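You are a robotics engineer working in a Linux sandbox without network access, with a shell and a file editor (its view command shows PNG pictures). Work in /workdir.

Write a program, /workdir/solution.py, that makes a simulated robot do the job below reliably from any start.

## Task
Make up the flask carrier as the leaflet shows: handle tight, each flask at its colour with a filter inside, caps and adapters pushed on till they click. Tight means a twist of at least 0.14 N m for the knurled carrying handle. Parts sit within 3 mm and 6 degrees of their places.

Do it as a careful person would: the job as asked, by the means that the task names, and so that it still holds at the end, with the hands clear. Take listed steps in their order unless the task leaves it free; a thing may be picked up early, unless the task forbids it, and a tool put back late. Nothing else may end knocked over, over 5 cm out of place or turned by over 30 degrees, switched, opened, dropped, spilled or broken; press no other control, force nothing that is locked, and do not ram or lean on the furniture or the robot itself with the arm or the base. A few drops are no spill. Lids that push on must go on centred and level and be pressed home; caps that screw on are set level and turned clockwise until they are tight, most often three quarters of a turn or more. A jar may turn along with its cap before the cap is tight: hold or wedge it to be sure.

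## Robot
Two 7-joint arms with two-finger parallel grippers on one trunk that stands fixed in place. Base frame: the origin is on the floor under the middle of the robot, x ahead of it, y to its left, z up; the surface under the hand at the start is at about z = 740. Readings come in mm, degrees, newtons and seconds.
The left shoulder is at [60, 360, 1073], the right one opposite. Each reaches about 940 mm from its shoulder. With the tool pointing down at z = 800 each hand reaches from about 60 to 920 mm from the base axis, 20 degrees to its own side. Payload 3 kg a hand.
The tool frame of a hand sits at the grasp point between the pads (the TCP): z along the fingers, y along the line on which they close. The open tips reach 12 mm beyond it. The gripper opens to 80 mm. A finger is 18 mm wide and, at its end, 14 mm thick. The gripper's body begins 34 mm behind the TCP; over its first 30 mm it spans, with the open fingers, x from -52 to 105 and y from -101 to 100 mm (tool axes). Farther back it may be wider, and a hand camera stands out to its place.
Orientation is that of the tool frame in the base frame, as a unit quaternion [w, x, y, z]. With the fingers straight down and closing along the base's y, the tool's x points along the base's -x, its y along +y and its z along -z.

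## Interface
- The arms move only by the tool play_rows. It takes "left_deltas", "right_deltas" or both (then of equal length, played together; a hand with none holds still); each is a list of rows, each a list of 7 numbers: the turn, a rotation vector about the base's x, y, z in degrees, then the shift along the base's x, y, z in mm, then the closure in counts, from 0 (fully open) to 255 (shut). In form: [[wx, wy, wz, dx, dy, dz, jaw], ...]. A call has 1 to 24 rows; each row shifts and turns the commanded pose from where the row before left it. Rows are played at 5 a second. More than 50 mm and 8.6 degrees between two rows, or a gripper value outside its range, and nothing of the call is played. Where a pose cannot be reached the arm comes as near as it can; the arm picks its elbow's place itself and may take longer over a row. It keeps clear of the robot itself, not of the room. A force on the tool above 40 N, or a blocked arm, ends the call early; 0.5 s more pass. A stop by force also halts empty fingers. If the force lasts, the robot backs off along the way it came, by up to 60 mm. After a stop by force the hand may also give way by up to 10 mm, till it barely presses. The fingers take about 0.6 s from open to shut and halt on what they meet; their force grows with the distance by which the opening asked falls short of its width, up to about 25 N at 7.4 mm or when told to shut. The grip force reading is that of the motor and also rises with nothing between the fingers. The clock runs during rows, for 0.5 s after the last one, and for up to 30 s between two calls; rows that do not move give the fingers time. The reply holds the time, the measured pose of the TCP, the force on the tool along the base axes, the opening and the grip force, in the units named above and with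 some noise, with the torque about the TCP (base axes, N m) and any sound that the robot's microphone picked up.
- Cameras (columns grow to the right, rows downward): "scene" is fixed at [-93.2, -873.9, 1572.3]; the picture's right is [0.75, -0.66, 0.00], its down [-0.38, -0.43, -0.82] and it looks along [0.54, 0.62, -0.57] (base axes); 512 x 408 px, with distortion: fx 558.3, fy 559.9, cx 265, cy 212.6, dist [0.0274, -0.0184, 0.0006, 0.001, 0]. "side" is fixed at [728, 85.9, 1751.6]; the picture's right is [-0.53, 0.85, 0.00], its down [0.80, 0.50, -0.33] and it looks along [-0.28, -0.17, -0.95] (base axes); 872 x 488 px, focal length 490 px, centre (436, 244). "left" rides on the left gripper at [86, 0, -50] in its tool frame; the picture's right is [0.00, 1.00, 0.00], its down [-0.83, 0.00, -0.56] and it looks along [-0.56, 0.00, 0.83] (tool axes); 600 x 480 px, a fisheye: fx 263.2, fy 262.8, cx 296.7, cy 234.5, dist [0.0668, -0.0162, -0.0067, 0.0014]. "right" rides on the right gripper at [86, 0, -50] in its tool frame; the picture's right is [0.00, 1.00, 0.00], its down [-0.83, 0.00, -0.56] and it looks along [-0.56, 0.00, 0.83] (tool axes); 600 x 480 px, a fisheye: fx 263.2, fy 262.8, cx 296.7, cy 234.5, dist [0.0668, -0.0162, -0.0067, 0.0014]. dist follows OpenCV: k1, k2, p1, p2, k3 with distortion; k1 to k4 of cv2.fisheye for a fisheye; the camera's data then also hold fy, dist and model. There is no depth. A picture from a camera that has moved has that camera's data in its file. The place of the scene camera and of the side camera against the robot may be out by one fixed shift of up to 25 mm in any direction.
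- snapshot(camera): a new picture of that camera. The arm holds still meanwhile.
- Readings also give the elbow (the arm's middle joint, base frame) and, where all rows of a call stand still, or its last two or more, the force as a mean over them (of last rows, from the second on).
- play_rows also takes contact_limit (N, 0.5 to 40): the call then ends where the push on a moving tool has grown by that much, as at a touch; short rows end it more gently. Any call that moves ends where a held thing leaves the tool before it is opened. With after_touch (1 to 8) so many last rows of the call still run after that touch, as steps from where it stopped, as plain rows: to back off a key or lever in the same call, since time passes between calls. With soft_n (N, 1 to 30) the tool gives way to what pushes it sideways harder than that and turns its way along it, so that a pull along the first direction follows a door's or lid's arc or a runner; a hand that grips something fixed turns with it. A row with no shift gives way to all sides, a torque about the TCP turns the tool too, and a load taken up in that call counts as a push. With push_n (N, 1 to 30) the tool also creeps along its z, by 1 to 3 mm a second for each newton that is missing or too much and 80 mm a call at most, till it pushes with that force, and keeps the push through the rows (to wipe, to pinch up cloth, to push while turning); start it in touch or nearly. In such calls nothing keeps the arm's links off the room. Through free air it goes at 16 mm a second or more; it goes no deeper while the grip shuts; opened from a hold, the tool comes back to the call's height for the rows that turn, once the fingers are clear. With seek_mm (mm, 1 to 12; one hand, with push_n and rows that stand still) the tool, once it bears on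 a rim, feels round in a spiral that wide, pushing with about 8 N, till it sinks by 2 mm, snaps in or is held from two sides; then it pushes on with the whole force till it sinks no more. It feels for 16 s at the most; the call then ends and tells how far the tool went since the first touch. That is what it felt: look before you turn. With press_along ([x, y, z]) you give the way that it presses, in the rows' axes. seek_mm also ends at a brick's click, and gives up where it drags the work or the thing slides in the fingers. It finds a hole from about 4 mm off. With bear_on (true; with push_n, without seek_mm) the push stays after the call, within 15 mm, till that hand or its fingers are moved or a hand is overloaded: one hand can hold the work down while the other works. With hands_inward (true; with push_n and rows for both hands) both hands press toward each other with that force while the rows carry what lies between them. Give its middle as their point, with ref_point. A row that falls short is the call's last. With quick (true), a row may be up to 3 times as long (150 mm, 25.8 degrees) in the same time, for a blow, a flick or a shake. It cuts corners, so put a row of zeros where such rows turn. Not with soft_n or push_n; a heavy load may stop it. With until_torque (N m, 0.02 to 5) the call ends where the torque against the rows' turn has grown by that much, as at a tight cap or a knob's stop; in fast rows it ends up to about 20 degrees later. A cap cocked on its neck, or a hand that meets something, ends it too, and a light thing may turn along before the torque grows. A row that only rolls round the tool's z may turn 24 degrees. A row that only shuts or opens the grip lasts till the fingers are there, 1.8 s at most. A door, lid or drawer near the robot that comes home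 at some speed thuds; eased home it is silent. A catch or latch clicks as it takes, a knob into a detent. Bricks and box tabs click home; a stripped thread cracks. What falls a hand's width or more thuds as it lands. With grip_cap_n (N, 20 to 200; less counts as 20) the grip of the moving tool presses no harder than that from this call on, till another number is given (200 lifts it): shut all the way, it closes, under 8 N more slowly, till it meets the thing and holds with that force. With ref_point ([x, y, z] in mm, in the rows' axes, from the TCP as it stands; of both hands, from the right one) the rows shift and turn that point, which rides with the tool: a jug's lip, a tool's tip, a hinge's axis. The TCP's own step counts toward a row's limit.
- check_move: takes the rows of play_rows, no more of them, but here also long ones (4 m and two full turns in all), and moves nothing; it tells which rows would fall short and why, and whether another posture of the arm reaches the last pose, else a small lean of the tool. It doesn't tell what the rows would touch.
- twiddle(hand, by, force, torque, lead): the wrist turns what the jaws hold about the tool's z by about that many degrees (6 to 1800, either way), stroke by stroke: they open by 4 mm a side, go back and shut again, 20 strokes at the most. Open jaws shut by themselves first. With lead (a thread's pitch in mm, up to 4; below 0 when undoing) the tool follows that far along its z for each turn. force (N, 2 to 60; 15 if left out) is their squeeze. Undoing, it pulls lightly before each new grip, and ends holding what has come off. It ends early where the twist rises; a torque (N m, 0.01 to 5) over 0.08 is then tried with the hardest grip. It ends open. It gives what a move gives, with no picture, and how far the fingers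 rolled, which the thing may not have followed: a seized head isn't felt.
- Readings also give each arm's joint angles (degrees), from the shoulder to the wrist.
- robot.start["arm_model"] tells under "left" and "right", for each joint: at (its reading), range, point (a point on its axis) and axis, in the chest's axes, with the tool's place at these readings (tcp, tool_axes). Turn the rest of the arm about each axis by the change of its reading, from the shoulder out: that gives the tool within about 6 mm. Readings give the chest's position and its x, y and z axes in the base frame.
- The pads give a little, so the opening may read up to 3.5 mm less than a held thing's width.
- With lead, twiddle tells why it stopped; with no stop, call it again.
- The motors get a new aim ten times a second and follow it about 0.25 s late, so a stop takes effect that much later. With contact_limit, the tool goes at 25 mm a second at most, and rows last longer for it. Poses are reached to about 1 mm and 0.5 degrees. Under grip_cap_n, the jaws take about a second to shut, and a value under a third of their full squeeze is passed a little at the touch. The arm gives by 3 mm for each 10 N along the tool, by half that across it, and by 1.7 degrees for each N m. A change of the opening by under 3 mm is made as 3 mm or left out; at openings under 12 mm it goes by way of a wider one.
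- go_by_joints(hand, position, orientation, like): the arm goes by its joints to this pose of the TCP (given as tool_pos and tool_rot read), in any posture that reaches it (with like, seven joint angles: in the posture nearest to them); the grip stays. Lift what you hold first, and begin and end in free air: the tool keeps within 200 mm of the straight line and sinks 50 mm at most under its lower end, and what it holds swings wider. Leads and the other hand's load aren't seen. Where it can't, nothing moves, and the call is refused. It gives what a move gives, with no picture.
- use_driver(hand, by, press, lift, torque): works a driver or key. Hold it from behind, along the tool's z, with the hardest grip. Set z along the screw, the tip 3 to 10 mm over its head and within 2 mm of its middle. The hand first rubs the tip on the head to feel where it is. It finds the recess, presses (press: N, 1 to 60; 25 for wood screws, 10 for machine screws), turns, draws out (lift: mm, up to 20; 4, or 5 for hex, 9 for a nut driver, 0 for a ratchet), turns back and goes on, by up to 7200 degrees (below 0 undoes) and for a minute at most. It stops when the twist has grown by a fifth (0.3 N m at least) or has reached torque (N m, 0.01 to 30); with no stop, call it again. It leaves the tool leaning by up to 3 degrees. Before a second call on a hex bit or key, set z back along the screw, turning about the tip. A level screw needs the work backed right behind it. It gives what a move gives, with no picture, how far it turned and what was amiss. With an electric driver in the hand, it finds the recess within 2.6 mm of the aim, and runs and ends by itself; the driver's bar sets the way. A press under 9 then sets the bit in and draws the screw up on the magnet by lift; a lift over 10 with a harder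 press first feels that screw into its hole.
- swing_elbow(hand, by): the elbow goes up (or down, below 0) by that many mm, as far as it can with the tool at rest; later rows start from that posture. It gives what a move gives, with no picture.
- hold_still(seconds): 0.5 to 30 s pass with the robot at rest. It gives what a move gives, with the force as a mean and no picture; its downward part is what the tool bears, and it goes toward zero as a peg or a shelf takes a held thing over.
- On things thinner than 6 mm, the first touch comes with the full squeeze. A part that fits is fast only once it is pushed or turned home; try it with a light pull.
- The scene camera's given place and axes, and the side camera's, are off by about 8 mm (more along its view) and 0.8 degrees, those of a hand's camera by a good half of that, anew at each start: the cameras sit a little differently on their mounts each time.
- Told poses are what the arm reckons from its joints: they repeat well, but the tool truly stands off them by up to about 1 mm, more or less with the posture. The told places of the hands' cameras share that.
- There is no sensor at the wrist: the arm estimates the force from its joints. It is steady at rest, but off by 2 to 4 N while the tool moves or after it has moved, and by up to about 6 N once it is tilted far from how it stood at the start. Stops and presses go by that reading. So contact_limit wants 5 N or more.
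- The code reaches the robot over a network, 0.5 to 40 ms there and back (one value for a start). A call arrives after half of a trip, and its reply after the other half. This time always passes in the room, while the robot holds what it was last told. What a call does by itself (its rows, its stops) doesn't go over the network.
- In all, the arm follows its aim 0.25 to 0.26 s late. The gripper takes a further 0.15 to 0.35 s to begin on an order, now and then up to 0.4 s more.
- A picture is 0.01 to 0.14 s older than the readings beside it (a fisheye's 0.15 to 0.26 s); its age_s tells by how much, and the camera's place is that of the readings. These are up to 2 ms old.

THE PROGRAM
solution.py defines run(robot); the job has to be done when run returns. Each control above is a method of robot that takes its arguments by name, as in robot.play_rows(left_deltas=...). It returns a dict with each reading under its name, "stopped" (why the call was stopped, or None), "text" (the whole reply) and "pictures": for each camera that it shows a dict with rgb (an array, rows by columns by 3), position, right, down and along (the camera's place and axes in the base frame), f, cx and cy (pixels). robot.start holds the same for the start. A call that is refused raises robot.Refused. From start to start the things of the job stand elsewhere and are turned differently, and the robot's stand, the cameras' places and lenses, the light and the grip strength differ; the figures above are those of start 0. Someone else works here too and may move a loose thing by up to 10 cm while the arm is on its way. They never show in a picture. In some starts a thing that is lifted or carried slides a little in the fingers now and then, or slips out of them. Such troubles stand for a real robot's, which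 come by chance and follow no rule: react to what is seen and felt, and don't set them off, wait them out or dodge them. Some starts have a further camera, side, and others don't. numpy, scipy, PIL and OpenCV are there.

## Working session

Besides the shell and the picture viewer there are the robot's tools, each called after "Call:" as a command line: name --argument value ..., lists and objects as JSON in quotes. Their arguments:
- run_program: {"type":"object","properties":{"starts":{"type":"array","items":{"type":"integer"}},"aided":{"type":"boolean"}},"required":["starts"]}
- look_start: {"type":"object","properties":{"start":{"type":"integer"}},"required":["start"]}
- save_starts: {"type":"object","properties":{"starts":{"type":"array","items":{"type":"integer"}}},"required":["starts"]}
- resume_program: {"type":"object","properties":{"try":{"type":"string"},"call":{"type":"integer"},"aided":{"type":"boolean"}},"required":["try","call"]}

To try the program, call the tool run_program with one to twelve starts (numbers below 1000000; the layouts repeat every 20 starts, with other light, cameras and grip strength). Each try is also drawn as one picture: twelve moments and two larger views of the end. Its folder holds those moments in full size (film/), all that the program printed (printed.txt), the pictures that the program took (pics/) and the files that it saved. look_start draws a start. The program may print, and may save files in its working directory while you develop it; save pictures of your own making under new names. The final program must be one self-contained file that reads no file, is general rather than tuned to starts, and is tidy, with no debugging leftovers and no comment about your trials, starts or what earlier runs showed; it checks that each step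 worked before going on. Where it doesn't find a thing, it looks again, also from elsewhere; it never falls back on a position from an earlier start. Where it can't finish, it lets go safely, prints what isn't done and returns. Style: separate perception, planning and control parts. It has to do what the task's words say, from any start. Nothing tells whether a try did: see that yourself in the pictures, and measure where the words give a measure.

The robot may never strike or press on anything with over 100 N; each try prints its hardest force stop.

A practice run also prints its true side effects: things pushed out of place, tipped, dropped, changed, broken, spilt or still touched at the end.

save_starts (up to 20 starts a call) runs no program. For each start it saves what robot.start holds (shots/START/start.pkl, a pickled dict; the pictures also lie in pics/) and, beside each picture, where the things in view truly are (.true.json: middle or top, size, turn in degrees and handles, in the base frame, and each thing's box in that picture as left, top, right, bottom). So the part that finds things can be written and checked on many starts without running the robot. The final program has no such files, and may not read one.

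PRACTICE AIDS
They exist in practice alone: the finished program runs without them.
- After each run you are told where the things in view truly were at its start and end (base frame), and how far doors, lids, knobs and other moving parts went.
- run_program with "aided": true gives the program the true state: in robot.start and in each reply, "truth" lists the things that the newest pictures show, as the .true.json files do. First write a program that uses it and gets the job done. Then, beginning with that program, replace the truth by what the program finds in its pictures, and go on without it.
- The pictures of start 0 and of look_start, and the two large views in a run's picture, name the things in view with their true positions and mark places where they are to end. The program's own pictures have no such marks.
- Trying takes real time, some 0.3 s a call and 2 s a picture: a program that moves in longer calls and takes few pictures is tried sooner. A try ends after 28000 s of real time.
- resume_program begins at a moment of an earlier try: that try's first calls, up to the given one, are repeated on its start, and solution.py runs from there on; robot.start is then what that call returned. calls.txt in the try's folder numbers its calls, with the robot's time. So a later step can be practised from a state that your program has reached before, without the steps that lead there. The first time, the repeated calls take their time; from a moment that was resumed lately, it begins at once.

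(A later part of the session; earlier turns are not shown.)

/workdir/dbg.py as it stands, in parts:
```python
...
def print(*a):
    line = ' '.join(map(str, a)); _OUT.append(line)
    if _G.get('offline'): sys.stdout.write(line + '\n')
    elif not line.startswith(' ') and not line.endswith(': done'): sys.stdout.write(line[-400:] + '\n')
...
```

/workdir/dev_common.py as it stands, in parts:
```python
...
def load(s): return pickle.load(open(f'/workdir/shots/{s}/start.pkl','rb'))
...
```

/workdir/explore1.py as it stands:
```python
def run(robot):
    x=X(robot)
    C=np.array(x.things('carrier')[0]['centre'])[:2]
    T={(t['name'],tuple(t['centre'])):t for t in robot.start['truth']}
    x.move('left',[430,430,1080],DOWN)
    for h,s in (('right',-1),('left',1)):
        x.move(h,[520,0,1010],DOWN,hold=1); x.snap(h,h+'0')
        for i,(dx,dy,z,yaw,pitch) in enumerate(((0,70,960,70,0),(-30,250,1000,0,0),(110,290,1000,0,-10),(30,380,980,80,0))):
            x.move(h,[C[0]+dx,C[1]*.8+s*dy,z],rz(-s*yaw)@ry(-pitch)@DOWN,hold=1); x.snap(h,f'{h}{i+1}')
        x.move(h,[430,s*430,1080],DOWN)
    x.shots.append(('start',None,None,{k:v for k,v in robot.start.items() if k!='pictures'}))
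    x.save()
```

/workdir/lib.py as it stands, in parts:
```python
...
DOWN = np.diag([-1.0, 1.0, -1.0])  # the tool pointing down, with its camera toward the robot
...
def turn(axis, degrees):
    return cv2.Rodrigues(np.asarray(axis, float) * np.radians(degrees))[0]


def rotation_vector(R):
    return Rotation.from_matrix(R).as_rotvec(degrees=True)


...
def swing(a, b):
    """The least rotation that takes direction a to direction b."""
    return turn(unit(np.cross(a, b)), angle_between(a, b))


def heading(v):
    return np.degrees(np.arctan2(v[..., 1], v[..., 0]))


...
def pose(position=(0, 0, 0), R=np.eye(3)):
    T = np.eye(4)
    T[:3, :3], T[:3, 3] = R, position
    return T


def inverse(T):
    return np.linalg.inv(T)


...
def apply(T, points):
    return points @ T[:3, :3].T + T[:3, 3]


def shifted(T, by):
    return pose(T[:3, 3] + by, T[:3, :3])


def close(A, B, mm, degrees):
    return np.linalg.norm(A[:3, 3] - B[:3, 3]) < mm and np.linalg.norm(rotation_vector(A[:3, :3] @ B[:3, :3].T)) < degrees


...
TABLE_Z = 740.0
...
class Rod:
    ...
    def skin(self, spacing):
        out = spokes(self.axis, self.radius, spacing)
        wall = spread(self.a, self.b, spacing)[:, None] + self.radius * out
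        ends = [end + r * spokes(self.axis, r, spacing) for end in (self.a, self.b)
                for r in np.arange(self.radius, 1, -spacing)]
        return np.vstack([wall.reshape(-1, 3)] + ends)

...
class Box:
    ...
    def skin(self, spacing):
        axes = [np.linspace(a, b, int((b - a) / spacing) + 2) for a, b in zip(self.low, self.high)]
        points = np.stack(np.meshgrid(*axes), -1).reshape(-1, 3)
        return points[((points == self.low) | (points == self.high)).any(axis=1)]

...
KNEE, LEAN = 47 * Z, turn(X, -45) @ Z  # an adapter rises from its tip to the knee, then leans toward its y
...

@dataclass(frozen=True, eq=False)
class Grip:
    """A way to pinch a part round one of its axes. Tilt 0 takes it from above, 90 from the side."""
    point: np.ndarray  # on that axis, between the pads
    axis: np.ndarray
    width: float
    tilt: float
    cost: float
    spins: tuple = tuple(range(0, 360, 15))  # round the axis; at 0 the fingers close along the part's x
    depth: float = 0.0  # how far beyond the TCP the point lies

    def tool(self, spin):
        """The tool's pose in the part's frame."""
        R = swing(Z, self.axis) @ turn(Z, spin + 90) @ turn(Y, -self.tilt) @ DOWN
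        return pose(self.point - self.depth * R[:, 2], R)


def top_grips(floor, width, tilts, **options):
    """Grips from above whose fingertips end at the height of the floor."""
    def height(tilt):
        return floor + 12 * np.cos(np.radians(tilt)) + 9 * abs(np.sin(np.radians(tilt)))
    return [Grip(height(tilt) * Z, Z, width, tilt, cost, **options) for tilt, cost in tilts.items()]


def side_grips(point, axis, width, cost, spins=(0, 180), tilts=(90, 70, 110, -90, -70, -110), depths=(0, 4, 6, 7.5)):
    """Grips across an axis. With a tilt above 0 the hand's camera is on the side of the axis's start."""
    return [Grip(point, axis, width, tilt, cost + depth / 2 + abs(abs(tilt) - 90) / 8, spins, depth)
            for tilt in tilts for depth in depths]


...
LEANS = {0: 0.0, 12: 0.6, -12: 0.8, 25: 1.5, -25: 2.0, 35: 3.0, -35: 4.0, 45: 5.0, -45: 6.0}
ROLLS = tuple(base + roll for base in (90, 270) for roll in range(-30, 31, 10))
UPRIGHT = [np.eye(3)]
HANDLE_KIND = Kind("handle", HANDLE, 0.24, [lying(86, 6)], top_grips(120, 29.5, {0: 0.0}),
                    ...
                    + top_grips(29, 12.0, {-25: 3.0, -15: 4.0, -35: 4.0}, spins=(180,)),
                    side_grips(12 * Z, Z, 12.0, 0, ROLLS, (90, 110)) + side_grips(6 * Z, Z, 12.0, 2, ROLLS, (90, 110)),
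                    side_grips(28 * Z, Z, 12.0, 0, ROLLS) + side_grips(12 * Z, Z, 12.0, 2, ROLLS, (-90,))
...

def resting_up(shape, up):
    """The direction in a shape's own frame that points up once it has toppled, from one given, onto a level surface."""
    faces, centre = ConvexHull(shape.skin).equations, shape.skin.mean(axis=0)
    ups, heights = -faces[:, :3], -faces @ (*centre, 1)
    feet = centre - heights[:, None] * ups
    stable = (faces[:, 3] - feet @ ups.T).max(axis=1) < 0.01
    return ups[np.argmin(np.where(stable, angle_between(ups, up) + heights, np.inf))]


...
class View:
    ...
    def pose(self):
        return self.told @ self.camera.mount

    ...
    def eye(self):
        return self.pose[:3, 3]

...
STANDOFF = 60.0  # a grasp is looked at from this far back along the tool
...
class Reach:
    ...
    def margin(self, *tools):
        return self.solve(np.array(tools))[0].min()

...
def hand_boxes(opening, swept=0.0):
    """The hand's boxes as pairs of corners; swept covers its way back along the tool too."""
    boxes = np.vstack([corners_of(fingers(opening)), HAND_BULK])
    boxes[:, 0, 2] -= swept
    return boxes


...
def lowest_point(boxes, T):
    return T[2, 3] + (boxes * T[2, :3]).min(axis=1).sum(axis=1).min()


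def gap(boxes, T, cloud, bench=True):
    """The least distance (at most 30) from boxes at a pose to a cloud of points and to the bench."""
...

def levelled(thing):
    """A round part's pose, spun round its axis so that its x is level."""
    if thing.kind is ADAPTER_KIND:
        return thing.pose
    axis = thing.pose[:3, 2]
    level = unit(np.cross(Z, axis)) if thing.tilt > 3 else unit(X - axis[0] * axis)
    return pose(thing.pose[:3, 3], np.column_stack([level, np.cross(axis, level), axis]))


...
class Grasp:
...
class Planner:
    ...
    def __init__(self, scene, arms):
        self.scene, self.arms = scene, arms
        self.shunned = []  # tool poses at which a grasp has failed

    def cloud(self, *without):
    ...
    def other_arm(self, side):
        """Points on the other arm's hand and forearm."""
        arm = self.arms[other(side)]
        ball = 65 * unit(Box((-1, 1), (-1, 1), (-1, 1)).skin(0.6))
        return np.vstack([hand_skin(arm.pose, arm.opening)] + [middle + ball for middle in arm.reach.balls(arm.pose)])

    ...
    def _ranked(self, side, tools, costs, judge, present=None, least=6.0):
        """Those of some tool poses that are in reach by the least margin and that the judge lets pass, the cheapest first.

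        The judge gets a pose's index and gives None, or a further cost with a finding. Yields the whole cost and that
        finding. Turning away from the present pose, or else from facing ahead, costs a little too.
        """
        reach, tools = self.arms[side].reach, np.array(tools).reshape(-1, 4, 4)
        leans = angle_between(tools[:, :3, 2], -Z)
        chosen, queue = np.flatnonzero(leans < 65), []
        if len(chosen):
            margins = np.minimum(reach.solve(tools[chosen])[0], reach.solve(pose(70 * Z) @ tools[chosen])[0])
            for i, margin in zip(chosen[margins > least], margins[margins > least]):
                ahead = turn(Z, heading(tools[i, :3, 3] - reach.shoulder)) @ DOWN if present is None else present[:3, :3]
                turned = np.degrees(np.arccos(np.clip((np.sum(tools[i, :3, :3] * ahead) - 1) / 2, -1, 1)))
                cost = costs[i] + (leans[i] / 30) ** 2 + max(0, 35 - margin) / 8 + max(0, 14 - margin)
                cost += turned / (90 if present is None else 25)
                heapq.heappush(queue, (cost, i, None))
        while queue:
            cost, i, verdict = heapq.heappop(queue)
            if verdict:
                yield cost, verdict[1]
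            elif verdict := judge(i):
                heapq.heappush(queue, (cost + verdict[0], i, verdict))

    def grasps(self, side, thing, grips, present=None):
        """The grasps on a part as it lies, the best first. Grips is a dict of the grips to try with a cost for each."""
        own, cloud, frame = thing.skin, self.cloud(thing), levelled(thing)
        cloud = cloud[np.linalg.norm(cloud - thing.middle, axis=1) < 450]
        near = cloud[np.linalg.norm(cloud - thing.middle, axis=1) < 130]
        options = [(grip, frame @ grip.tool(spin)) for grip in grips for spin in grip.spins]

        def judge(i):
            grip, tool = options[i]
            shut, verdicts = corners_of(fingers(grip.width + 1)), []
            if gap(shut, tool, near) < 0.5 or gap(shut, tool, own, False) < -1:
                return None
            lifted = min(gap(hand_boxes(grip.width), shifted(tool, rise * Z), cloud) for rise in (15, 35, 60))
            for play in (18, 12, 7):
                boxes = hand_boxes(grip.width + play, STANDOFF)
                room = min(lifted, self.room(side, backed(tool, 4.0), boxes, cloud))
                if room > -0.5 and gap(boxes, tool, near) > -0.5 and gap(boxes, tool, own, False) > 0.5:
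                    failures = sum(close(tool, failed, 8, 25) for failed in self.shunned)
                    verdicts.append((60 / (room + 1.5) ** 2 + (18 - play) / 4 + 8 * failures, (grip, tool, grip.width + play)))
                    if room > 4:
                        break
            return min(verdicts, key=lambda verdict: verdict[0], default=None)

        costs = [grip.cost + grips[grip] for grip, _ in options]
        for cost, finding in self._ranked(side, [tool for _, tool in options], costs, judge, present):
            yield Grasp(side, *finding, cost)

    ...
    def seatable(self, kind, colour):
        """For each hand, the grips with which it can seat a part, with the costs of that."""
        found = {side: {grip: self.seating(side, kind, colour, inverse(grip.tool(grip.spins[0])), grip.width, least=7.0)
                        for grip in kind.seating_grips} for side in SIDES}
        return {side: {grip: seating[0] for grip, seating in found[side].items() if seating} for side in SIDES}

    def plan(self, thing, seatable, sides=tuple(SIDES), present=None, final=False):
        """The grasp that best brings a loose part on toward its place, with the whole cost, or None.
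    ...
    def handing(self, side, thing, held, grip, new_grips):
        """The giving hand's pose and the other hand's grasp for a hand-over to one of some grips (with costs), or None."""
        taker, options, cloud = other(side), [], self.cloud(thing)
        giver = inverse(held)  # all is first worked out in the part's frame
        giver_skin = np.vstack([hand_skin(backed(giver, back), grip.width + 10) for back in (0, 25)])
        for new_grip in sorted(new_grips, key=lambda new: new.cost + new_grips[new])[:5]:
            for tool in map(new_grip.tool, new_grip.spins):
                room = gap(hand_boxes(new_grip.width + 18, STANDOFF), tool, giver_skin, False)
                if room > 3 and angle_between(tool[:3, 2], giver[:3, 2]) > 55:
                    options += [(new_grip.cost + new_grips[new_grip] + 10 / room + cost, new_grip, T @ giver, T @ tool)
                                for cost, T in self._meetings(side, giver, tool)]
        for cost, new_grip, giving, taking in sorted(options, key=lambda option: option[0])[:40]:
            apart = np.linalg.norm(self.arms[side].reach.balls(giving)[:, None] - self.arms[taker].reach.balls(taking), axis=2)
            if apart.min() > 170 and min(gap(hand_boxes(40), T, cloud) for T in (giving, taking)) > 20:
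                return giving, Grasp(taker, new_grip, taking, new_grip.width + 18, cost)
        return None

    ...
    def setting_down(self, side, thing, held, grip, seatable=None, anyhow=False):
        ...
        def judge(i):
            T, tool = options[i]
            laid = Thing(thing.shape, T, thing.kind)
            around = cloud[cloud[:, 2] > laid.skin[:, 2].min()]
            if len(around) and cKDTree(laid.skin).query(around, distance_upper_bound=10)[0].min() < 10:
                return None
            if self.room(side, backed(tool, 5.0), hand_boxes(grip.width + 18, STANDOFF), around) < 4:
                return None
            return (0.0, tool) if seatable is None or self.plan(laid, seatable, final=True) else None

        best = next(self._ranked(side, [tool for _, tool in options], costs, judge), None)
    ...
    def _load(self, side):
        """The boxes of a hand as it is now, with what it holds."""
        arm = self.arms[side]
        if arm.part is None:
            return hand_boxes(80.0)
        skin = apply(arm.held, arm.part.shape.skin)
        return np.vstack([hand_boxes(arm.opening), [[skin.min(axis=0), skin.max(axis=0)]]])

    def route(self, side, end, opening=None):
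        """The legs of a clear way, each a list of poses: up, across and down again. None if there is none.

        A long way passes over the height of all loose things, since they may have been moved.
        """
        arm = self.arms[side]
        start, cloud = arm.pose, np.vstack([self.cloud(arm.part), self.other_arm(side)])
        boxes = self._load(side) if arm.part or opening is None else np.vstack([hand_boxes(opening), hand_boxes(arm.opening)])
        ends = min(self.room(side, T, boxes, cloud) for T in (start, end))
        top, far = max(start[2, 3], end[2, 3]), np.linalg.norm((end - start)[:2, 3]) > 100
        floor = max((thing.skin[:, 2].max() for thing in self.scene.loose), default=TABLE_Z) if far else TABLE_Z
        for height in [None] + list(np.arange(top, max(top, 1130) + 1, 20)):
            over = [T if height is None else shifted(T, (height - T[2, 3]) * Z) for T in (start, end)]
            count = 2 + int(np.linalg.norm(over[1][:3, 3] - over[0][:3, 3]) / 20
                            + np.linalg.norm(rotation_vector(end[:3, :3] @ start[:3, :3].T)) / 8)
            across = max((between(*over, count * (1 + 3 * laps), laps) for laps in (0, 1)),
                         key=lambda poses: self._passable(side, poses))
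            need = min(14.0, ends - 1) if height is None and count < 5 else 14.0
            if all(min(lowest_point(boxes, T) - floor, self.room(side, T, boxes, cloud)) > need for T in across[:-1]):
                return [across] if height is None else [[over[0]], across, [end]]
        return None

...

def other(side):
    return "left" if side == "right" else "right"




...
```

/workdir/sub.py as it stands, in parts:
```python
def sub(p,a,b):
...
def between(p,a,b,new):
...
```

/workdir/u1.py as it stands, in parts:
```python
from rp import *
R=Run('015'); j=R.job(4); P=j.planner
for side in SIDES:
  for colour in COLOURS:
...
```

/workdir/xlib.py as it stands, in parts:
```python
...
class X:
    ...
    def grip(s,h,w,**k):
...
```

```bash
cd /workdir && cat src/g_job.py; cat rp.py sub.py st.py show.sh build.sh
```

```text
# ======================================================================================
# The job
# ======================================================================================

STEPS = ([(HANDLE_KIND, None)] + [(FLASK_KINDS[colour], colour) for colour in COLOURS]
         + [(kind, colour) for kind in (FILTER_KIND, CAP_KIND, ADAPTER_KIND) for colour in COLOURS])
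ATTEMPTS, ADJUSTMENTS = 16, 3  # for each step
OVERVIEW = pose((520, 0, 1010), DOWN)


def step_name(kind, colour):
    return f"{kind.name} at {colour}" if colour else kind.name


class Job:
    def __init__(self, robot):
        self.link = Link(robot)
        self.arms = {side: Arm(self.link, side) for side in SIDES}
        self.scene = Scene()
        self.planner = Planner(self.scene, self.arms)
        self.last_seen = {}  # by kind: where a part of it was when it went missing
        self.fastened, self.done = set(), set()  # the steps whose part is home, and those checked by eye too
        self.doubts = 0  # how often the part in the hand has turned out to sit otherwise than thought

    # ---- getting about

    def go(self, arm, end, opening=None):
        legs = self.planner.route(arm.side, end, opening)
        if legs is None:
            raise Setback(f"no clear way for the {arm.side} hand")
        if opening:
            if len(legs) > 1 and opening > arm.opening + 5:
                arm.follow([legs.pop(0)])
            arm.set_jaws(opening)
        arm.follow(legs)

    def park(self, arm):
        rest = pose((400, 520 * SIDES[arm.side], 1080), DOWN)
        if not close(arm.pose, rest, 10, 10):
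            self.go(arm, rest)

    def travel(self, arm, end, opening=None):
        """Takes a hand to a pose, with the other arm out of the way."""
        self.park(self.arms[other(arm.side)])
        self.go(arm, end, opening)

    def look_at(self, arm, target, distance, angles, lowest=0.0):
        """Views of a point from those of some directions, each a yaw and a slant, that the arm can take up."""
        self.park(self.arms[other(arm.side)])
        views = []
        for yaw, slant in angles:
            tool = self.planner.viewpoint(arm.side, target, distance, yaw, slant, lowest)
            if tool is not None:
                self.go(arm, tool, None if arm.part else 80.0)
                views.append(arm.look())
        return views

    def arm_near(self, point):
        return self.arms["left" if point[1] > 0 else "right"]

    # ---- finding things

    def survey(self):
        """Finds the carrier, how each camera sits on its hand, and the things on either side of the carrier."""
        scene, start = self.scene, self.link.readings
        first = {side: View(arm.camera, start["pictures"][side], arm.pose, arm.opening) for side, arm in self.arms.items()}
        for side, sign in (("right", -1), ("left", 1)):
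            arm = self.arms[side]
            self.travel(arm, OVERVIEW)
            overview = arm.look()
            find_pads(arm.camera, [overview, first[side]])
            self.locate_carrier(arm, [overview])
            centre = scene.carrier.pose[:3, 3]
            scene.leaflet = scene.leaflet or scene.find_fixture(
                LEAFLET, [R @ turn(Y, -60) for R in yaws(5, -25, 26)],
                centre[:2] + np.array([[170, -160], [430, 160]]), [overview], 0.25)
            views = self.look_at(arm, scene.carrier.middle, 290, [(-70 * sign, 30)], 950)
            aside = np.array([centre[0] + 10, 0.8 * centre[1] + 270 * sign, TABLE_Z])
            views += self.look_at(arm, aside, 320, [(0, 25), (0, 0), (-80 * sign, 30)], 950)
            scene.move_carrier(calibrate(arm.camera, [overview] + views, scene.carrier.pose))
            self.take_stock(views[-3:] + [overview], aside)
        for kind in dict(STEPS):
            self.search(kind, thorough=False)

    def take_stock(self, views, spot):
        """Finds the tray with its parts, or else the mat with its own, round a spot."""
        scene, middles = self.scene, round_about(spot, 130)
        tray = None if scene.tray else scene.find_fixture(TRAY, yaws(2.5, -20, 21), middles, views, 0.33)
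        if tray:
            scene.tray, kinds = tray, (HANDLE_KIND, FILTER_KIND, ADAPTER_KIND)
        else:
            scene.mat = scene.mat or scene.find_fixture(MAT, yaws(2.5, -20, 21), middles, views, 0.2)
            kinds = (CAP_KIND, *FLASK_KINDS.values())
        for kind in kinds:
            scene.discover(kind, views, round_about(tray.middle if tray else spot, 210), self.unused(kind))

    def locate_carrier(self, arm, views):
        """Finds the carrier in these views, or else in new ones from above the middle of the bench."""
        spots = grid((480, -150, TABLE_Z), (680, 150, TABLE_Z), 150.0)
        for spot in [None, *spots]:
            views = views if spot is None else self.look_at(arm, spot, 340, [(0, 15)], 1000)
            if views and self.scene.find_carrier(views, np.array([[380, -230], [780, 230]]), yaws(4)):
                return
        raise Setback("the carrier was not found")

    def unused(self, kind):
        """How many parts of a kind should be lying loose."""
        open_steps = [step for step in STEPS if step[0] is kind and step not in self.scene.seated]
        return len(open_steps) - sum(bool(arm.part) and arm.part.kind is kind for arm in self.arms.values())

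    def search(self, kind, thorough):
        """Looks for the missing parts of a kind: where one was last seen, then at other spots of the bench."""
        scene = self.scene
        home = (scene.mat if kind is CAP_KIND or kind in FLASK_KINDS.values() else scene.tray) or scene.carrier
        start = self.last_seen.get(kind, home.middle)
        spots = [start + offset for offset in ((0, 0, 0), (130, 0, 0), (-130, 0, 0))]
        if thorough:
            spots += sorted(grid((370, -440, 0), (770, 360, 0), 200.0), key=lambda spot: np.linalg.norm((spot - start)[:2]))
        for spot in spots:
            if len(scene.loose_of(kind)) >= self.unused(kind):
                return
            spot = np.array([*np.clip(spot[:2], *BENCH), TABLE_Z])
            arm = self.arm_near(spot)
            views = self.look_at(arm, spot, 270, [(0, 5), (-70 * SIDES[arm.side], 30), (40 * SIDES[arm.side], 30)], 930)
            if len(views) > 1:
                scene.discover(kind, views, round_about(spot, 140), self.unused(kind))

    def lose(self, thing):
        """Notes that a part is no longer where it was."""
        self.last_seen[thing.kind] = thing.middle
        if thing in self.scene.loose:
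            self.scene.loose.remove(thing)

    # ---- handling parts

    def choose(self, kind, seatable):
        """The loose part of a kind that is easiest to bring on, with the grasp for it."""
        self.search(kind, thorough=not self.scene.loose_of(kind))
        things = self.scene.loose_of(kind)
        options = [(thing, grasp) for thing in things if (grasp := self.planner.plan(thing, seatable))]
        if options:
            return min(options, key=lambda option: option[1].cost)
        for thing in things:
            self.lose(thing)
        raise Setback("no way to take it was found" if things else "it was not found")

    def pick(self, kind, colour):
        """Looks closely at a loose part, takes it and lifts it, unless it is only to be dragged. Gives the arm."""
        self.doubts, seatable = 0, self.planner.seatable(kind, colour)
        thing, grasp = self.choose(kind, seatable)
        arm, views = self.arms[grasp.side], []
        if thing.tilt > 10:
            facing = heading(-grasp.tool[:3, 0])
            views = self.look_at(arm, thing.middle, 170, [(facing - 70 * np.sign(facing), 30)])
        for _ in range(3):
            self.travel(arm, backed(grasp.tool, STANDOFF), grasp.opening)
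            views = views[:1] + [arm.look()]
            if not self.scene.confirm(thing, views):
                self.lose(thing)
                raise Setback("it is no longer where it was seen")
            grasp = self.planner.plan(thing, seatable, [arm.side], arm.pose)
            if grasp is None:
                raise Setback("it lies otherwise than it seemed to")
            if close(backed(grasp.tool, STANDOFF), arm.pose, 12, 8):
                break
        else:
            self.travel(arm, backed(grasp.tool, STANDOFF), grasp.opening)
        self.lose(thing)
        try:
            arm.take(thing, grasp)
            if grasp.grip not in kind.dragging_grips:
                out = shifted(arm.pose, 24 * (thing.pose[:3, 2] if thing.in_hole else Z))
                thing.in_hole = False
                arm.follow([[out, shifted(out, 30 * Z)]], 14.0)
        except Setback:
            self.planner.shunned.append(grasp.tool)
            raise
        return arm

    def check_hold(self, arm, *views):
        """Corrects how the part sits in a hand by that hand's view, and maybe the other's. Gives by how much."""
        before = arm.part.skin
        self.scene.confirm_held(arm.part, arm.grip, *views)
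        arm.held = inverse(arm.pose) @ arm.part.pose
        return np.linalg.norm(arm.part.skin - before, axis=1).max()

    def seating(self, arm, colour, present=None):
        """The tool pose at which the held part is in its place, or None if it is held in the wrong way for that."""
        kind = arm.part.kind
        found = arm.grip in kind.seating_grips and self.planner.seating(arm.side, kind, colour, arm.held, arm.grip.width, present)
        return found[1] if found else None

    def line_up(self, arm, colour):
        """Brings the held part just over its place, looking at both on the way. Gives how deep below the seat lies."""
        scene, part = self.scene, arm.part
        support, tool = scene.support(part.kind, colour), self.seating(arm, colour)
        self.travel(arm, shifted(tool, (part.kind.entry + 45) * Z))
        for rise in (part.kind.entry + 12, part.kind.entry + 6):
            view = arm.look()
            unsure = self.check_hold(arm, view) > 4 and part.kind is ADAPTER_KIND and arm.grip.tilt < 0  # its flange hides its tip
            if not scene.confirm_carrier(view, [part]):
                arm.move(shifted(arm.pose, 60 * Z))
                self.locate_carrier(arm, self.look_at(arm, scene.carrier.middle, 340, [(0, 15)], 1000))
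                raise Setback("the carrier was not where it had been")
            if support is not scene.carrier:
                scene.confirm_support(support, view, part)
            tool = self.seating(arm, colour, arm.pose)
            if tool is None or unsure:
                self.doubts += 1
                arm.move(shifted(arm.pose, 40 * Z))
                raise Setback("it has shifted in the hand")
            arm.move(shifted(tool, rise * Z))
        arm.settle(shifted(tool, rise * Z))
        return arm.pose[2, 3] - tool[2, 3]

    def push_home(self, arm, colour, depth, extra_force=0.0):
        """Lowers the held part onto its seat and fastens it there. Gives how far above the seat it has stuck, or 0."""
        kind = arm.part.kind
        lowest, force, slack = {"rests": (kind.spare, 5.0, 2.5), "clicks": (-5.0, 20.0 + extra_force, 6.0),
                                "screws": (2.0, 3.5, 7.5)}[kind.fastening]
        height, clicked = arm.lower(depth, kind.entry, lowest, force)
        if not clicked and height > max(lowest, 0) + slack:
            return height
        if clicked or kind.fastening == "rests" or (kind.fastening == "screws" and arm.screw_down()):
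            self.fastened.add((kind, colour))
        return 0.0

    def leave(self, arm, part, colour):
        """Lets go of a part in its place, and checks that it is there, sits rightly and is fast."""
        scene, step = self.scene, (part.kind, colour)
        arm.let_go(arm.grip.width + 9)
        part.pose, scene.seated[step] = scene.goal(*step), part
        arm.move(backed(arm.pose, STANDOFF))
        views = [arm.look()]
        seen = scene.confirm_seated(part, views)
        if not seen or scene.flaw(part, colour):
            facing = heading(-arm.pose[:3, 0])
            views += self.look_at(arm, part.middle, 150, [(facing - side * np.sign(facing), 35) for side in (55, 110)])
            part.pose = scene.goal(*step)
            seen = scene.confirm_seated(part, views)
        if not seen and (part.kind.fastening == "rests" or step not in self.fastened):
            self.fastened.discard(step)
            del scene.seated[step]
            raise Setback("it is not in its place")
        flaw = scene.flaw(part, colour) if step in self.fastened else "it is not fast yet"
        if flaw:
            raise Setback(flaw)
        self.done.add(step)

    def seat(self, arm, colour):
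        """Puts the held part in its place."""
        part, depth = arm.part, self.line_up(arm, colour)
        hover = arm.pose
        height = self.push_home(arm, colour, depth)
        if height:
            self.doubts += 1
            arm.move(shifted(arm.pose, (hover[2, 3] + 10 - arm.pose[2, 3]) * Z), 10.0)
            raise Setback(f"it stuck {height:.0f} mm above its seat")
        self.leave(arm, part, colour)

    def adjust(self, kind, colour):
        """Takes a seated part anew, sets it straight and, unless it is fast, pushes or turns it home."""
        part, seatable = self.scene.seated[kind, colour], self.planner.seatable(kind, colour)
        grasps = [grasp for side in SIDES if (grasp := next(self.planner.grasps(side, part, seatable[side]), None))]
        if not grasps:
            raise Setback("no way to take it again was found")
        grasp = min(grasps, key=lambda option: option.cost)
        arm = self.arms[grasp.side]
        self.travel(arm, backed(grasp.tool, STANDOFF), grasp.opening)
        self.scene.confirm_seated(part, [arm.look()])
        grasp = next(self.planner.grasps(arm.side, part, {grasp.grip: 0.0}, arm.pose), grasp)
        arm.take(part, grasp)
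        try:
            tool = self.seating(arm, colour, arm.pose)
            if tool is not None:
                depth = arm.pose[2, 3] - tool[2, 3]
                arm.settle(shifted(tool, depth * Z))
                if kind.fastening == "rests" or (kind, colour) not in self.fastened:
                    self.push_home(arm, colour, depth, extra_force=8.0)
        finally:
            self.leave(arm, part, colour)

    def show(self, giver, grips):
        """Holds the part out to the other hand, which comes close as if to take it in one of some grips (with costs).

        Both hands look at it. Gives the other hand's grasp, or None if there is no way to meet.
        """
        part, taker = giver.part, self.arms[other(giver.side)]
        meeting = self.planner.handing(giver.side, part, giver.held, giver.grip, grips)
        if meeting is None:
            return None
        giving, grasp = meeting
        on_part = inverse(giving @ giver.held) @ grasp.tool
        self.travel(giver, giving)
        self.go(taker, backed(grasp.tool, STANDOFF + 50), grasp.opening)
        for back in (STANDOFF + 30, STANDOFF):
            taker.move(backed(part.pose @ on_part, back))
            self.check_hold(giver, giver.look(), taker.look())
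        grasp.tool = part.pose @ on_part
        return grasp

    def hand_over(self, giver, grips):
        """Passes the held part to the other hand in one of some grips (with costs). False if there is no way to."""
        grasp, taker = self.show(giver, grips), self.arms[other(giver.side)]
        if grasp is None:
            return False
        try:
            taker.take(giver.part, grasp)
        except Setback:
            taker.move(backed(taker.pose, 50))
            raise
        giver.let_go(giver.grip.width + 30)
        giver.move(backed(giver.pose, STANDOFF))
        self.check_hold(taker, taker.look(), giver.look())
        giver.move(backed(giver.pose, 50))
        return True

    def set_down(self, arm, seatable=None, anyhow=False):
        """Lays the held part down in the open; if seatable is given, so that it can go on. False if there is no way to."""
        tool = self.planner.setting_down(arm.side, arm.part, arm.held, arm.grip, seatable, anyhow)
        if tool is None:
            return False
        self.travel(arm, shifted(tool, 30 * Z))
        arm.creep(tool)
        self.let_lie(arm, 18.0)
        return True

    def put_aside(self, arm):
        """Frees the hands of the held part, in the gentlest way that there is."""
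        if self.set_down(arm):
            return
        if self.hand_over(arm, dict.fromkeys(arm.part.kind.passing_grips, 0.0)):
            arm = self.arms[other(arm.side)]
        if not (self.set_down(arm) or self.set_down(arm, anyhow=True)):
            raise Setback("no way to lay it down was found")

    def let_lie(self, arm, play):
        """Lets go of the held part where it is."""
        part = arm.part
        arm.let_go(arm.grip.width + play)
        part.pose = self.scene.settled(part)
        self.scene.loose.append(part)
        arm.move(backed(arm.pose, STANDOFF))

    def bring_on(self, arm, colour):
        """Seats the held part if its grip allows that, and else prepares a better grip."""
        kind = arm.part.kind
        if arm.grip in kind.dragging_grips:
            shift = self.planner.dragging(arm.side, arm.part, arm.pose)
            if shift is not None:
                arm.move(shifted(arm.pose, shift), 6.0)
            self.let_lie(arm, 7.0)
        elif self.doubts > 2:
            self.put_aside(arm)
        elif self.seating(arm, colour) is not None:
            if self.doubts and self.show(arm, dict.fromkeys(kind.passing_grips, 0.0)):
                helper = self.arms[other(arm.side)]
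                helper.move(backed(helper.pose, 50))
            self.seat(arm, colour)
        else:
            self.check_hold(arm, arm.look())
            seatable = self.planner.seatable(kind, colour)
            if not (self.hand_over(arm, seatable[other(arm.side)]) or self.set_down(arm, seatable)
                    or self.hand_over(arm, dict.fromkeys(kind.passing_grips, 0.0))):
                self.put_aside(arm)

    def attempt(self, kind, colour):
        """Takes a step a stage further."""
        if (kind, colour) in self.scene.seated:
            self.adjust(kind, colour)
            return
        arm = next((arm for arm in self.arms.values() if arm.part), None) or self.pick(kind, colour)
        part = arm.part
        try:
            self.bring_on(arm, colour)
        except Setback:
            if not any(arm.part for arm in self.arms.values()) and part not in self.scene.things():
                self.lose(part)
            raise

    def do_step(self, kind, colour):
        """Works on a step till it is done. A part that stays in doubt in its place is left for the report."""
        step, adjustments = (kind, colour), 0
        self.planner.shunned.clear()
        for _ in range(ATTEMPTS):
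            adjustments += step in self.scene.seated
            if step in self.done or adjustments > ADJUSTMENTS:
                break
            try:
                self.attempt(kind, colour)
            except Setback as setback:
                print(f"{step_name(kind, colour)}: {setback}")
        if step not in self.scene.seated:
            raise Setback(f"the {step_name(kind, colour)} could not be put in place")

    def finish(self):
        """Lays down what is still held and takes both hands clear."""
        for action, arm in itertools.product((self.put_aside, self.park), self.arms.values()):
            try:
                if arm.part or action == self.park:
                    action(arm)
            except Setback as setback:
                print(f"While taking the {arm.side} hand clear: {setback}")


def run(robot):
    job = Job(robot)
    try:
        job.survey()
        for step in STEPS:
            job.do_step(*step)
    except Setback as setback:
        print(f"Stopping: {setback}")
    job.finish()
    left = [step_name(*step) for step in STEPS if step not in job.done]
    print("Not done: " + ", ".join(left) if left else "The carrier is made up.")
"""offline helpers: R=Run('013'); R.view(n); R.job(i); python rp.py 013 -> replay"""
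import sys, glob, pickle, os
import dbg
from dbg import *
from dv import crop, whole, ortho, mosaic, label
import dv
for _n in ('visible_contour',): setattr(dv,_n,getattr(dbg,_n))
np.set_printoptions(precision=1,suppress=True,linewidth=170)
from builtins import print
class Refused(Exception): pass
class Run:
    def __init__(s,name):
        s.dir=sorted(glob.glob(f'/workdir/runs/{name}*'))[0]; d=pickle.load(open(s.dir+'/log.pkl','rb')); vars(s).update(d)
        for h in SIDES: s.start['pictures'][h]['rgb']=s.start_rgb[h]
        s.snaps=[s.base+i+1 for i,e in enumerate(s.log) if e[0]=='snapshot']
        files=[f for f in sorted(glob.glob(s.dir+'/pics/*.png'),key=lambda f:int(os.path.basename(f).split('_')[0])) if not os.path.basename(f).startswith('000')]
        s.files=dict(zip(s.snaps,files[-len(s.snaps):])); s.Refused=Refused; s.i=0
        s.cams={h:Camera(s.start['pictures'][h]) for h in SIDES}
        if s.states:
            for h,a in dbg._loads(s.states[-1][2])['arms'].items(): s.cams[h].mount=a['mount']
    def entry(s,n): return s.log[n-1-s.base]
    def reply(s,n):
        name,k,r=s.entry(n)
        if isinstance(r,str): raise Refused(r)
        if name=='snapshot':
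            c=k['camera']; r=dict(r,pictures={c:dict(r['pictures'][c],rgb=cv2.imread(s.files[n])[:,:,::-1].copy())})
        return r
    def readings(s,n):
        while n>s.base and (s.entry(n)[0]=='snapshot' or isinstance(s.entry(n)[2],str)): n-=1
        return s.entry(n)[2] if n>s.base else s.start
    def tool(s,n,h):
        r=s.readings(n); return pose(r[h+'_tool_pos'],Rotation.from_quat(np.roll(r[h+'_tool_rot'],-1)).as_matrix())
    def view(s,n):
        h=s.entry(n)[1]['camera']; r=s.reply(n); p=r['pictures'][h]
        v=View(s.cams[h],p,s.tool(n,h),s.readings(n)[h+'_gripper_width']); v.raw=p['rgb']; v.name=n; v.truth=r.get('truth'); v.hand=h; return v
    def job(s,i):
        j=Job(s); dbg._restore(j,s.states[i][2]); s.i=s.states[i][0]-s.base; j.link.readings=s.readings(s.states[i][0]); return j
    def __getattr__(s,name):
        if name.startswith('_'): raise AttributeError(name)
        def f(**k):
            s.i+=1; n=s.base+s.i
            if s.i>len(s.log) or s.entry(n)[0]!=name: raise SystemExit(f'diverged at {n}: {name}')
            return s.reply(n)
        return f
    def replay(s,i=None):
        dbg._G['offline']=True
        if i is not None:
            dbg.RESUME=(os.path.basename(s.dir),i); s.i=s.states[i][0]-s.base; s.start={**s.start,**{k:v for k,v in s.readings(s.states[i][0]).items() if k!='pictures'}}
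        dbg.run(s)
if __name__=='__main__':
    Run(sys.argv[1]).replay(int(sys.argv[2]) if len(sys.argv)>2 else None)
def sub(p,a,b):
    p='/workdir/src/'+[f for f in sorted(__import__('os').listdir('/workdir/src')) if f.startswith(p)][0]; s=open(p).read(); assert s.count(a)==1,(p,a,s.count(a)); open(p,'w').write(s.replace(a,b))
def between(p,a,b,new):
    p='/workdir/src/'+[f for f in sorted(__import__('os').listdir('/workdir/src')) if f.startswith(p)][0]; s=open(p).read(); i=s.index(a); j=s.index(b,i+1) if b else len(s); open(p,'w').write(s[:i]+new+s[j:])
import sys,pickle,glob
d=pickle.load(open(glob.glob(f'/workdir/runs/{sys.argv[1]}*')[0]+'/log.pkl','rb'))
print(' | '.join(f'{i} #{n} {name}' for i,(n,name,_) in enumerate(d['states']) if len(sys.argv)<3 or sys.argv[2] in name))
#!/bin/bash
# show.sh 017_start1 [fromPattern] [lines]
grep -v "in hand\|carrier True" runs/$1/debug.txt | sed -n "/${2:-survey}/,\$p" | head -${3:-100} | cut -c1-${4:-200}
#!/bin/bash
# build.sh final | build.sh dev ["python lines"]
cd /workdir
cat src/[a-h]_*.py > lib.py
cat lib.py src/z_debug.py > dbg.py
if [ "$1" = final ]; then cp lib.py solution.py; elif [ -n "$1" ]; then cp dbg.py solution.py; echo "$2" >> solution.py; fi
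true
```

```bash
cd /workdir && cp -r src src_bak_1120 && cat > e2.py <<'EOF'
from sub import *
# ---- models: spins counted from the level
between('b_', '    spins: tuple = tuple(range(0, 360, 15))', 'def top_grips', '''    spins: tuple = tuple(range(0, 360, 15))  # round the axis; at 0 the fingers close along the part's x
    depth: float = 0.0  # how far beyond the TCP the point lies

    def tools(self, T=np.eye(4)):
        """The tool's poses on a part at this pose. Where there are several spins, x is taken to point upward."""
        frame = T[:3, :3] @ swing(Z, self.axis)
        start = heading(frame[2] if abs(frame[2, 2]) < 0.998 else frame[0]) if len(self.spins) > 1 else 0.0
        turns = [frame @ turn(Z, start + spin + 90) @ turn(Y, -self.tilt) @ DOWN for spin in self.spins]
        return [pose(apply(T, self.point) - self.depth * R[:, 2], R) for R in turns]


''')
between('b_', 'def side_grips', '@dataclass(frozen=True, eq=False)\nclass Kind', '''def side_grips(point, axis, width, cost, tilts=(90, 70, 110, -90, -70, -110), depths=(0, 4, 6, 7.5)):
    """Grips across an axis. With a tilt above 0 the hand's camera is on the side of the axis's start."""
    rolls = tuple(base + roll for base in (90, 270) for roll in range(-30, 31, 10))
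    return [Grip(point, axis, width, tilt, cost + depth / 2 + abs(abs(tilt) - 90) / 8, rolls, depth)
            for tilt in tilts for depth in depths]


def tip_grips(points, axis, width):
    """Grips with the very tips of the fingers, for a part beside which they can't go further down."""
    return [grip for point in points for grip in side_grips(point, axis, width, 0, (90, -90), (10, 11.5, 13, 14.5))]


''')
sub('b_', "ROLLS = tuple(base + roll for base in (90, 270) for roll in range(-30, 31, 10))\n", "")
between('b_', '                    side_grips(12 * Z, Z, 12.0, 0, ROLLS, (90, 110))', 'def resting_up', '''                    side_grips(12 * Z, Z, 12.0, 0, (90, 110)) + side_grips(6 * Z, Z, 12.0, 2, (90, 110)),
                    side_grips(28 * Z, Z, 12.0, 0) + side_grips(12 * Z, Z, 12.0, 2, (-90,))
                    + side_grips(KNEE + 18 * LEAN, LEAN, 12.0, 0) + side_grips(KNEE + 32 * LEAN, LEAN, 12.0, 1),
                    126.0, 20.0, "clicks",
                    dragging_grips=tip_grips([8 * Z, 22 * Z, 35 * Z], Z, 12.0)
                    + tip_grips([KNEE + 12 * LEAN, KNEE + 22 * LEAN, KNEE + 33 * LEAN], LEAN, 12.0))


''')
between('e_', 'def levelled', '@dataclass\nclass Grasp', '')
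sub('e_', "own, cloud, frame = thing.skin, self.cloud(thing), levelled(thing)", "own, cloud = thing.skin, self.cloud(thing)")
sub('e_', "options = [(grip, frame @ grip.tool(spin)) for grip in grips for spin in grip.spins]", "options = [(grip, tool) for grip in grips for tool in grip.tools(thing.pose)]")
sub('e_', "inverse(grip.tool(grip.spins[0]))", "inverse(grip.tools()[0])")
sub('e_', """            for tool in map(new_grip.tool, new_grip.spins):
                room = gap(hand_boxes(new_grip.width + 18, STANDOFF), tool, giver_skin, False)
                if room > 3 and""", """            for tool in new_grip.tools():
                room = gap(hand_boxes(new_grip.width + 14, STANDOFF), tool, giver_skin, False)
                if room > 2.5 and""")
sub('e_', "Grasp(taker, new_grip, taking, new_grip.width + 18, cost)", "Grasp(taker, new_grip, taking, new_grip.width + 14, cost)")
# ---- shunning applies to all planned poses
sub('e_', "self.shunned = []  # tool poses at which a grasp has failed\n", '''self.shunned = []  # tool poses at which a grasp has failed, or that an arm did not get to

    def distrust(self, *tools):
        """The cost of trying poses like those that have failed."""
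        return 8.0 * sum(close(tool, failed, 80, 18) for tool in tools for failed in self.shunned)
''')
sub('e_', """                    failures = sum(close(tool, failed, 8, 25) for failed in self.shunned)
                    verdicts.append((60 / (room + 1.5) ** 2 + (18 - play) / 4 + 8 * failures, (grip, tool, grip.width + play)))""",
"""                    verdicts.append((60 / (room + 1.5) ** 2 + (18 - play) / 4, (grip, tool, grip.width + play)))""")
sub('e_', "heapq.heappush(queue, (cost + verdict[0], i, verdict))", "heapq.heappush(queue, (cost + verdict[0] + self.distrust(tools[i]), i, verdict))")
sub('e_', "sorted(options, key=lambda option: option[0])[:40]", "sorted(options, key=lambda option: option[0] + self.distrust(*option[2:]))[:40]")
sub('e_', """            return (0.0, tool) if seatable is None or self.plan(laid, seatable, final=True) else None
""", """            return (0.0, tool) if seatable is None or (next(tries, None) and self.plan(laid, seatable, final=True)) else None
""")
sub('e_', """        def judge(i):
            T, tool = options[i]
            laid""", """        tries = iter(range(1, 16))

        def judge(i):
            T, tool = options[i]
            laid""")
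# ---- routes by both laps
between('e_', '    def route(self', 'def other(side)', '''    def routes(self, side, end, opening=None):
        """Clear ways, the hand turning one way round and then the other. Each has legs of poses: up, across and down.

        A long way passes over the height of all loose things, since they may have been moved.
        """
        arm = self.arms[side]
        start, cloud = arm.pose, np.vstack([self.cloud(arm.part), self.other_arm(side)])
        boxes = self._load(side) if arm.part or opening is None else np.vstack([hand_boxes(opening), hand_boxes(arm.opening)])
        ends = min(self.room(side, T, boxes, cloud) for T in (start, end))
        top, far = max(start[2, 3], end[2, 3]), np.linalg.norm((end - start)[:2, 3]) > 100
        floor = max((thing.skin[:, 2].max() for thing in self.scene.loose), default=TABLE_Z) if far else TABLE_Z
        for laps in sorted((0, 1), key=lambda laps: -min(arm.reach.margin(*between(start, end, 24, laps)), 3.0)):
            for height in [None] + list(np.arange(top, max(top, 1130) + 1, 20)):
                over = [T if height is None else shifted(T, (height - T[2, 3]) * Z) for T in (start, end)]
                count = 2 + int(np.linalg.norm(over[1][:3, 3] - over[0][:3, 3]) / 20
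                                + np.linalg.norm(rotation_vector(end[:3, :3] @ start[:3, :3].T)) / 8) + 24 * laps
                across = between(*over, count, laps)
                need = min(14.0, ends - 1) if height is None and count < 5 else 14.0
                if all(min(lowest_point(boxes, T) - floor, self.room(side, T, boxes, cloud)) > need for T in across[:-1]):
                    yield [across] if height is None else [[over[0]], across, [end]]
                    break


''')
EOF
python3 e2.py && grep -n "check_move" -r runs/*/calls.txt | head -5; python3 - <<'EOF'
import pickle,glob
for f in sorted(glob.glob('/workdir/runs/*/log.pkl')):
    try: d=pickle.load(open(f,'rb'))
    except Exception as e: continue
    if not isinstance(d,dict) or 'log' not in d: continue
    n=0
    for e in d['log']:
        if e[0]=='check_move' and n<3: print(f,str(e)[:1200]); n+=1
EOF
grep -rl "would fall short" runs/*/printed.txt | head; ls
```

```text
runs/010_start4/calls.txt:111:111 194.3 s check_move
runs/011_start4/calls.txt:177:177 328.8 s check_move
runs/011_start4/calls.txt:190:190 344.8 s check_move
runs/010_start4/printed.txt
build.sh
dbg.py
dev_common.py
dv.py
e1.py
e2.py
explore1.py
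lib.py
pics
rp.py
runs
shots
show.sh
solution.py
src
src_bak_1030
src_bak_1120
st.py
start0
sub.py
t1.py
t10.py
t11.py
t12.py
t13.py
t14.py
t15.py
t16.py
t17.py
t18.py
t2.py
t3.py
t4.py
t5.py
t5b.py
t6.py
t7.py
t8.py
t9.py
u1.py
v
xlib.py
```

```bash
cd /workdir && grep -n -B1 -A3 "would fall short\|in reach" runs/010_start4/printed.txt runs/011_start4/printed.txt | cut -c1-900 | head -40; grep -n "check_move" -B8 -A8 explore1.py xlib.py u1.py 2>/dev/null | head -60
```

```text
runs/010_start4/printed.txt-3--39.2:-0.19 -38.1:-0.22(-102.0,7.0) -36.6:-0.21 -34.9:-0.21(-99.0,7.0) -33.4:-0.13 -31.8:-0.22(-96.0,7.0) -30.3:-0.17 -28.7:-0.16(-93.0,7.0) -27.2:-0.18 -25.8:-0.19(-90.0,7.0) -24.4:-0.21 -22.6:-0.18(-87.0,7.0) -21.3:-0.09 -19.8:0.07(-84.0,7.0) -18.2:0.00 -16.7:-0.03(-81.0,7.0) -15.2:0.00 -13.3:-0.05(-78.0,7.0) -12.2:0.00 -10.2:0.05(-75.0,7.0) -8.9:0.06 -7.6:-0.04(-72.0,7.0) -5.8:0.10 -4.5:0.08(-69.0,7.0) -3.2:0.02 -1.5:0.03(-66.0,7.0)
runs/010_start4/printed.txt:4:{'stopped': None, 'text': 'right hand would fall short: row 3, 4 (row 3: joint 7 at its end (1 is at the shoulder); short by 0.0 mm and 50.0 degrees; no clear posture reaches the last pose from here)', 'right hand would fall short': 'row 3, 4 (row 3: joint 7 at its end (1 is at the shoulder); short by 0.0 mm and 50.0 degrees; no clear posture reaches the last pose from here)', 'pictures': {}}
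--
runs/011_start4/printed.txt-9--1 -8 -8.2 8.3 None [1.0, 2.0, 1.7] [28.4, -3.0, 11.4, 135.1, 95.9, 13.5, -39.7]
runs/011_start4/printed.txt:10:every row is in reach
runs/011_start4/printed.txt-11-A t 330.6 p [520.3, 2.2, 1031.4] eul [  0.2 -45.2  90.2] F [-0.1, -0.8, 0.4] T [-0.14, 0.05, 0.08] w 12.0 0.1 stop None []
runs/011_start4/printed.txt-12-B t 337.4 p [519.5, 107.8, 1129.8] eul [ 47.6 -17.1 162. ] F [0.8, 3.2, 1.7] T [-0.07, 0.16, 0.11] w 28.5 0.1 stop None []
runs/011_start4/printed.txt-13-1 50 49.3 49.3 None [0.1, 1.7, 1.1] [33.2, 7.3, -16.8, 113.1, 49.7, 83.9, -191.0]
--
runs/011_start4/printed.txt-17-1 -8 -8.1 8.2 None [-0.1, 1.1, 2.3] [35.0, 11.6, -14.1, 113.1, 53.2, 77.9, -192.2]
runs/011_start4/printed.txt:18:every row is in reach
```

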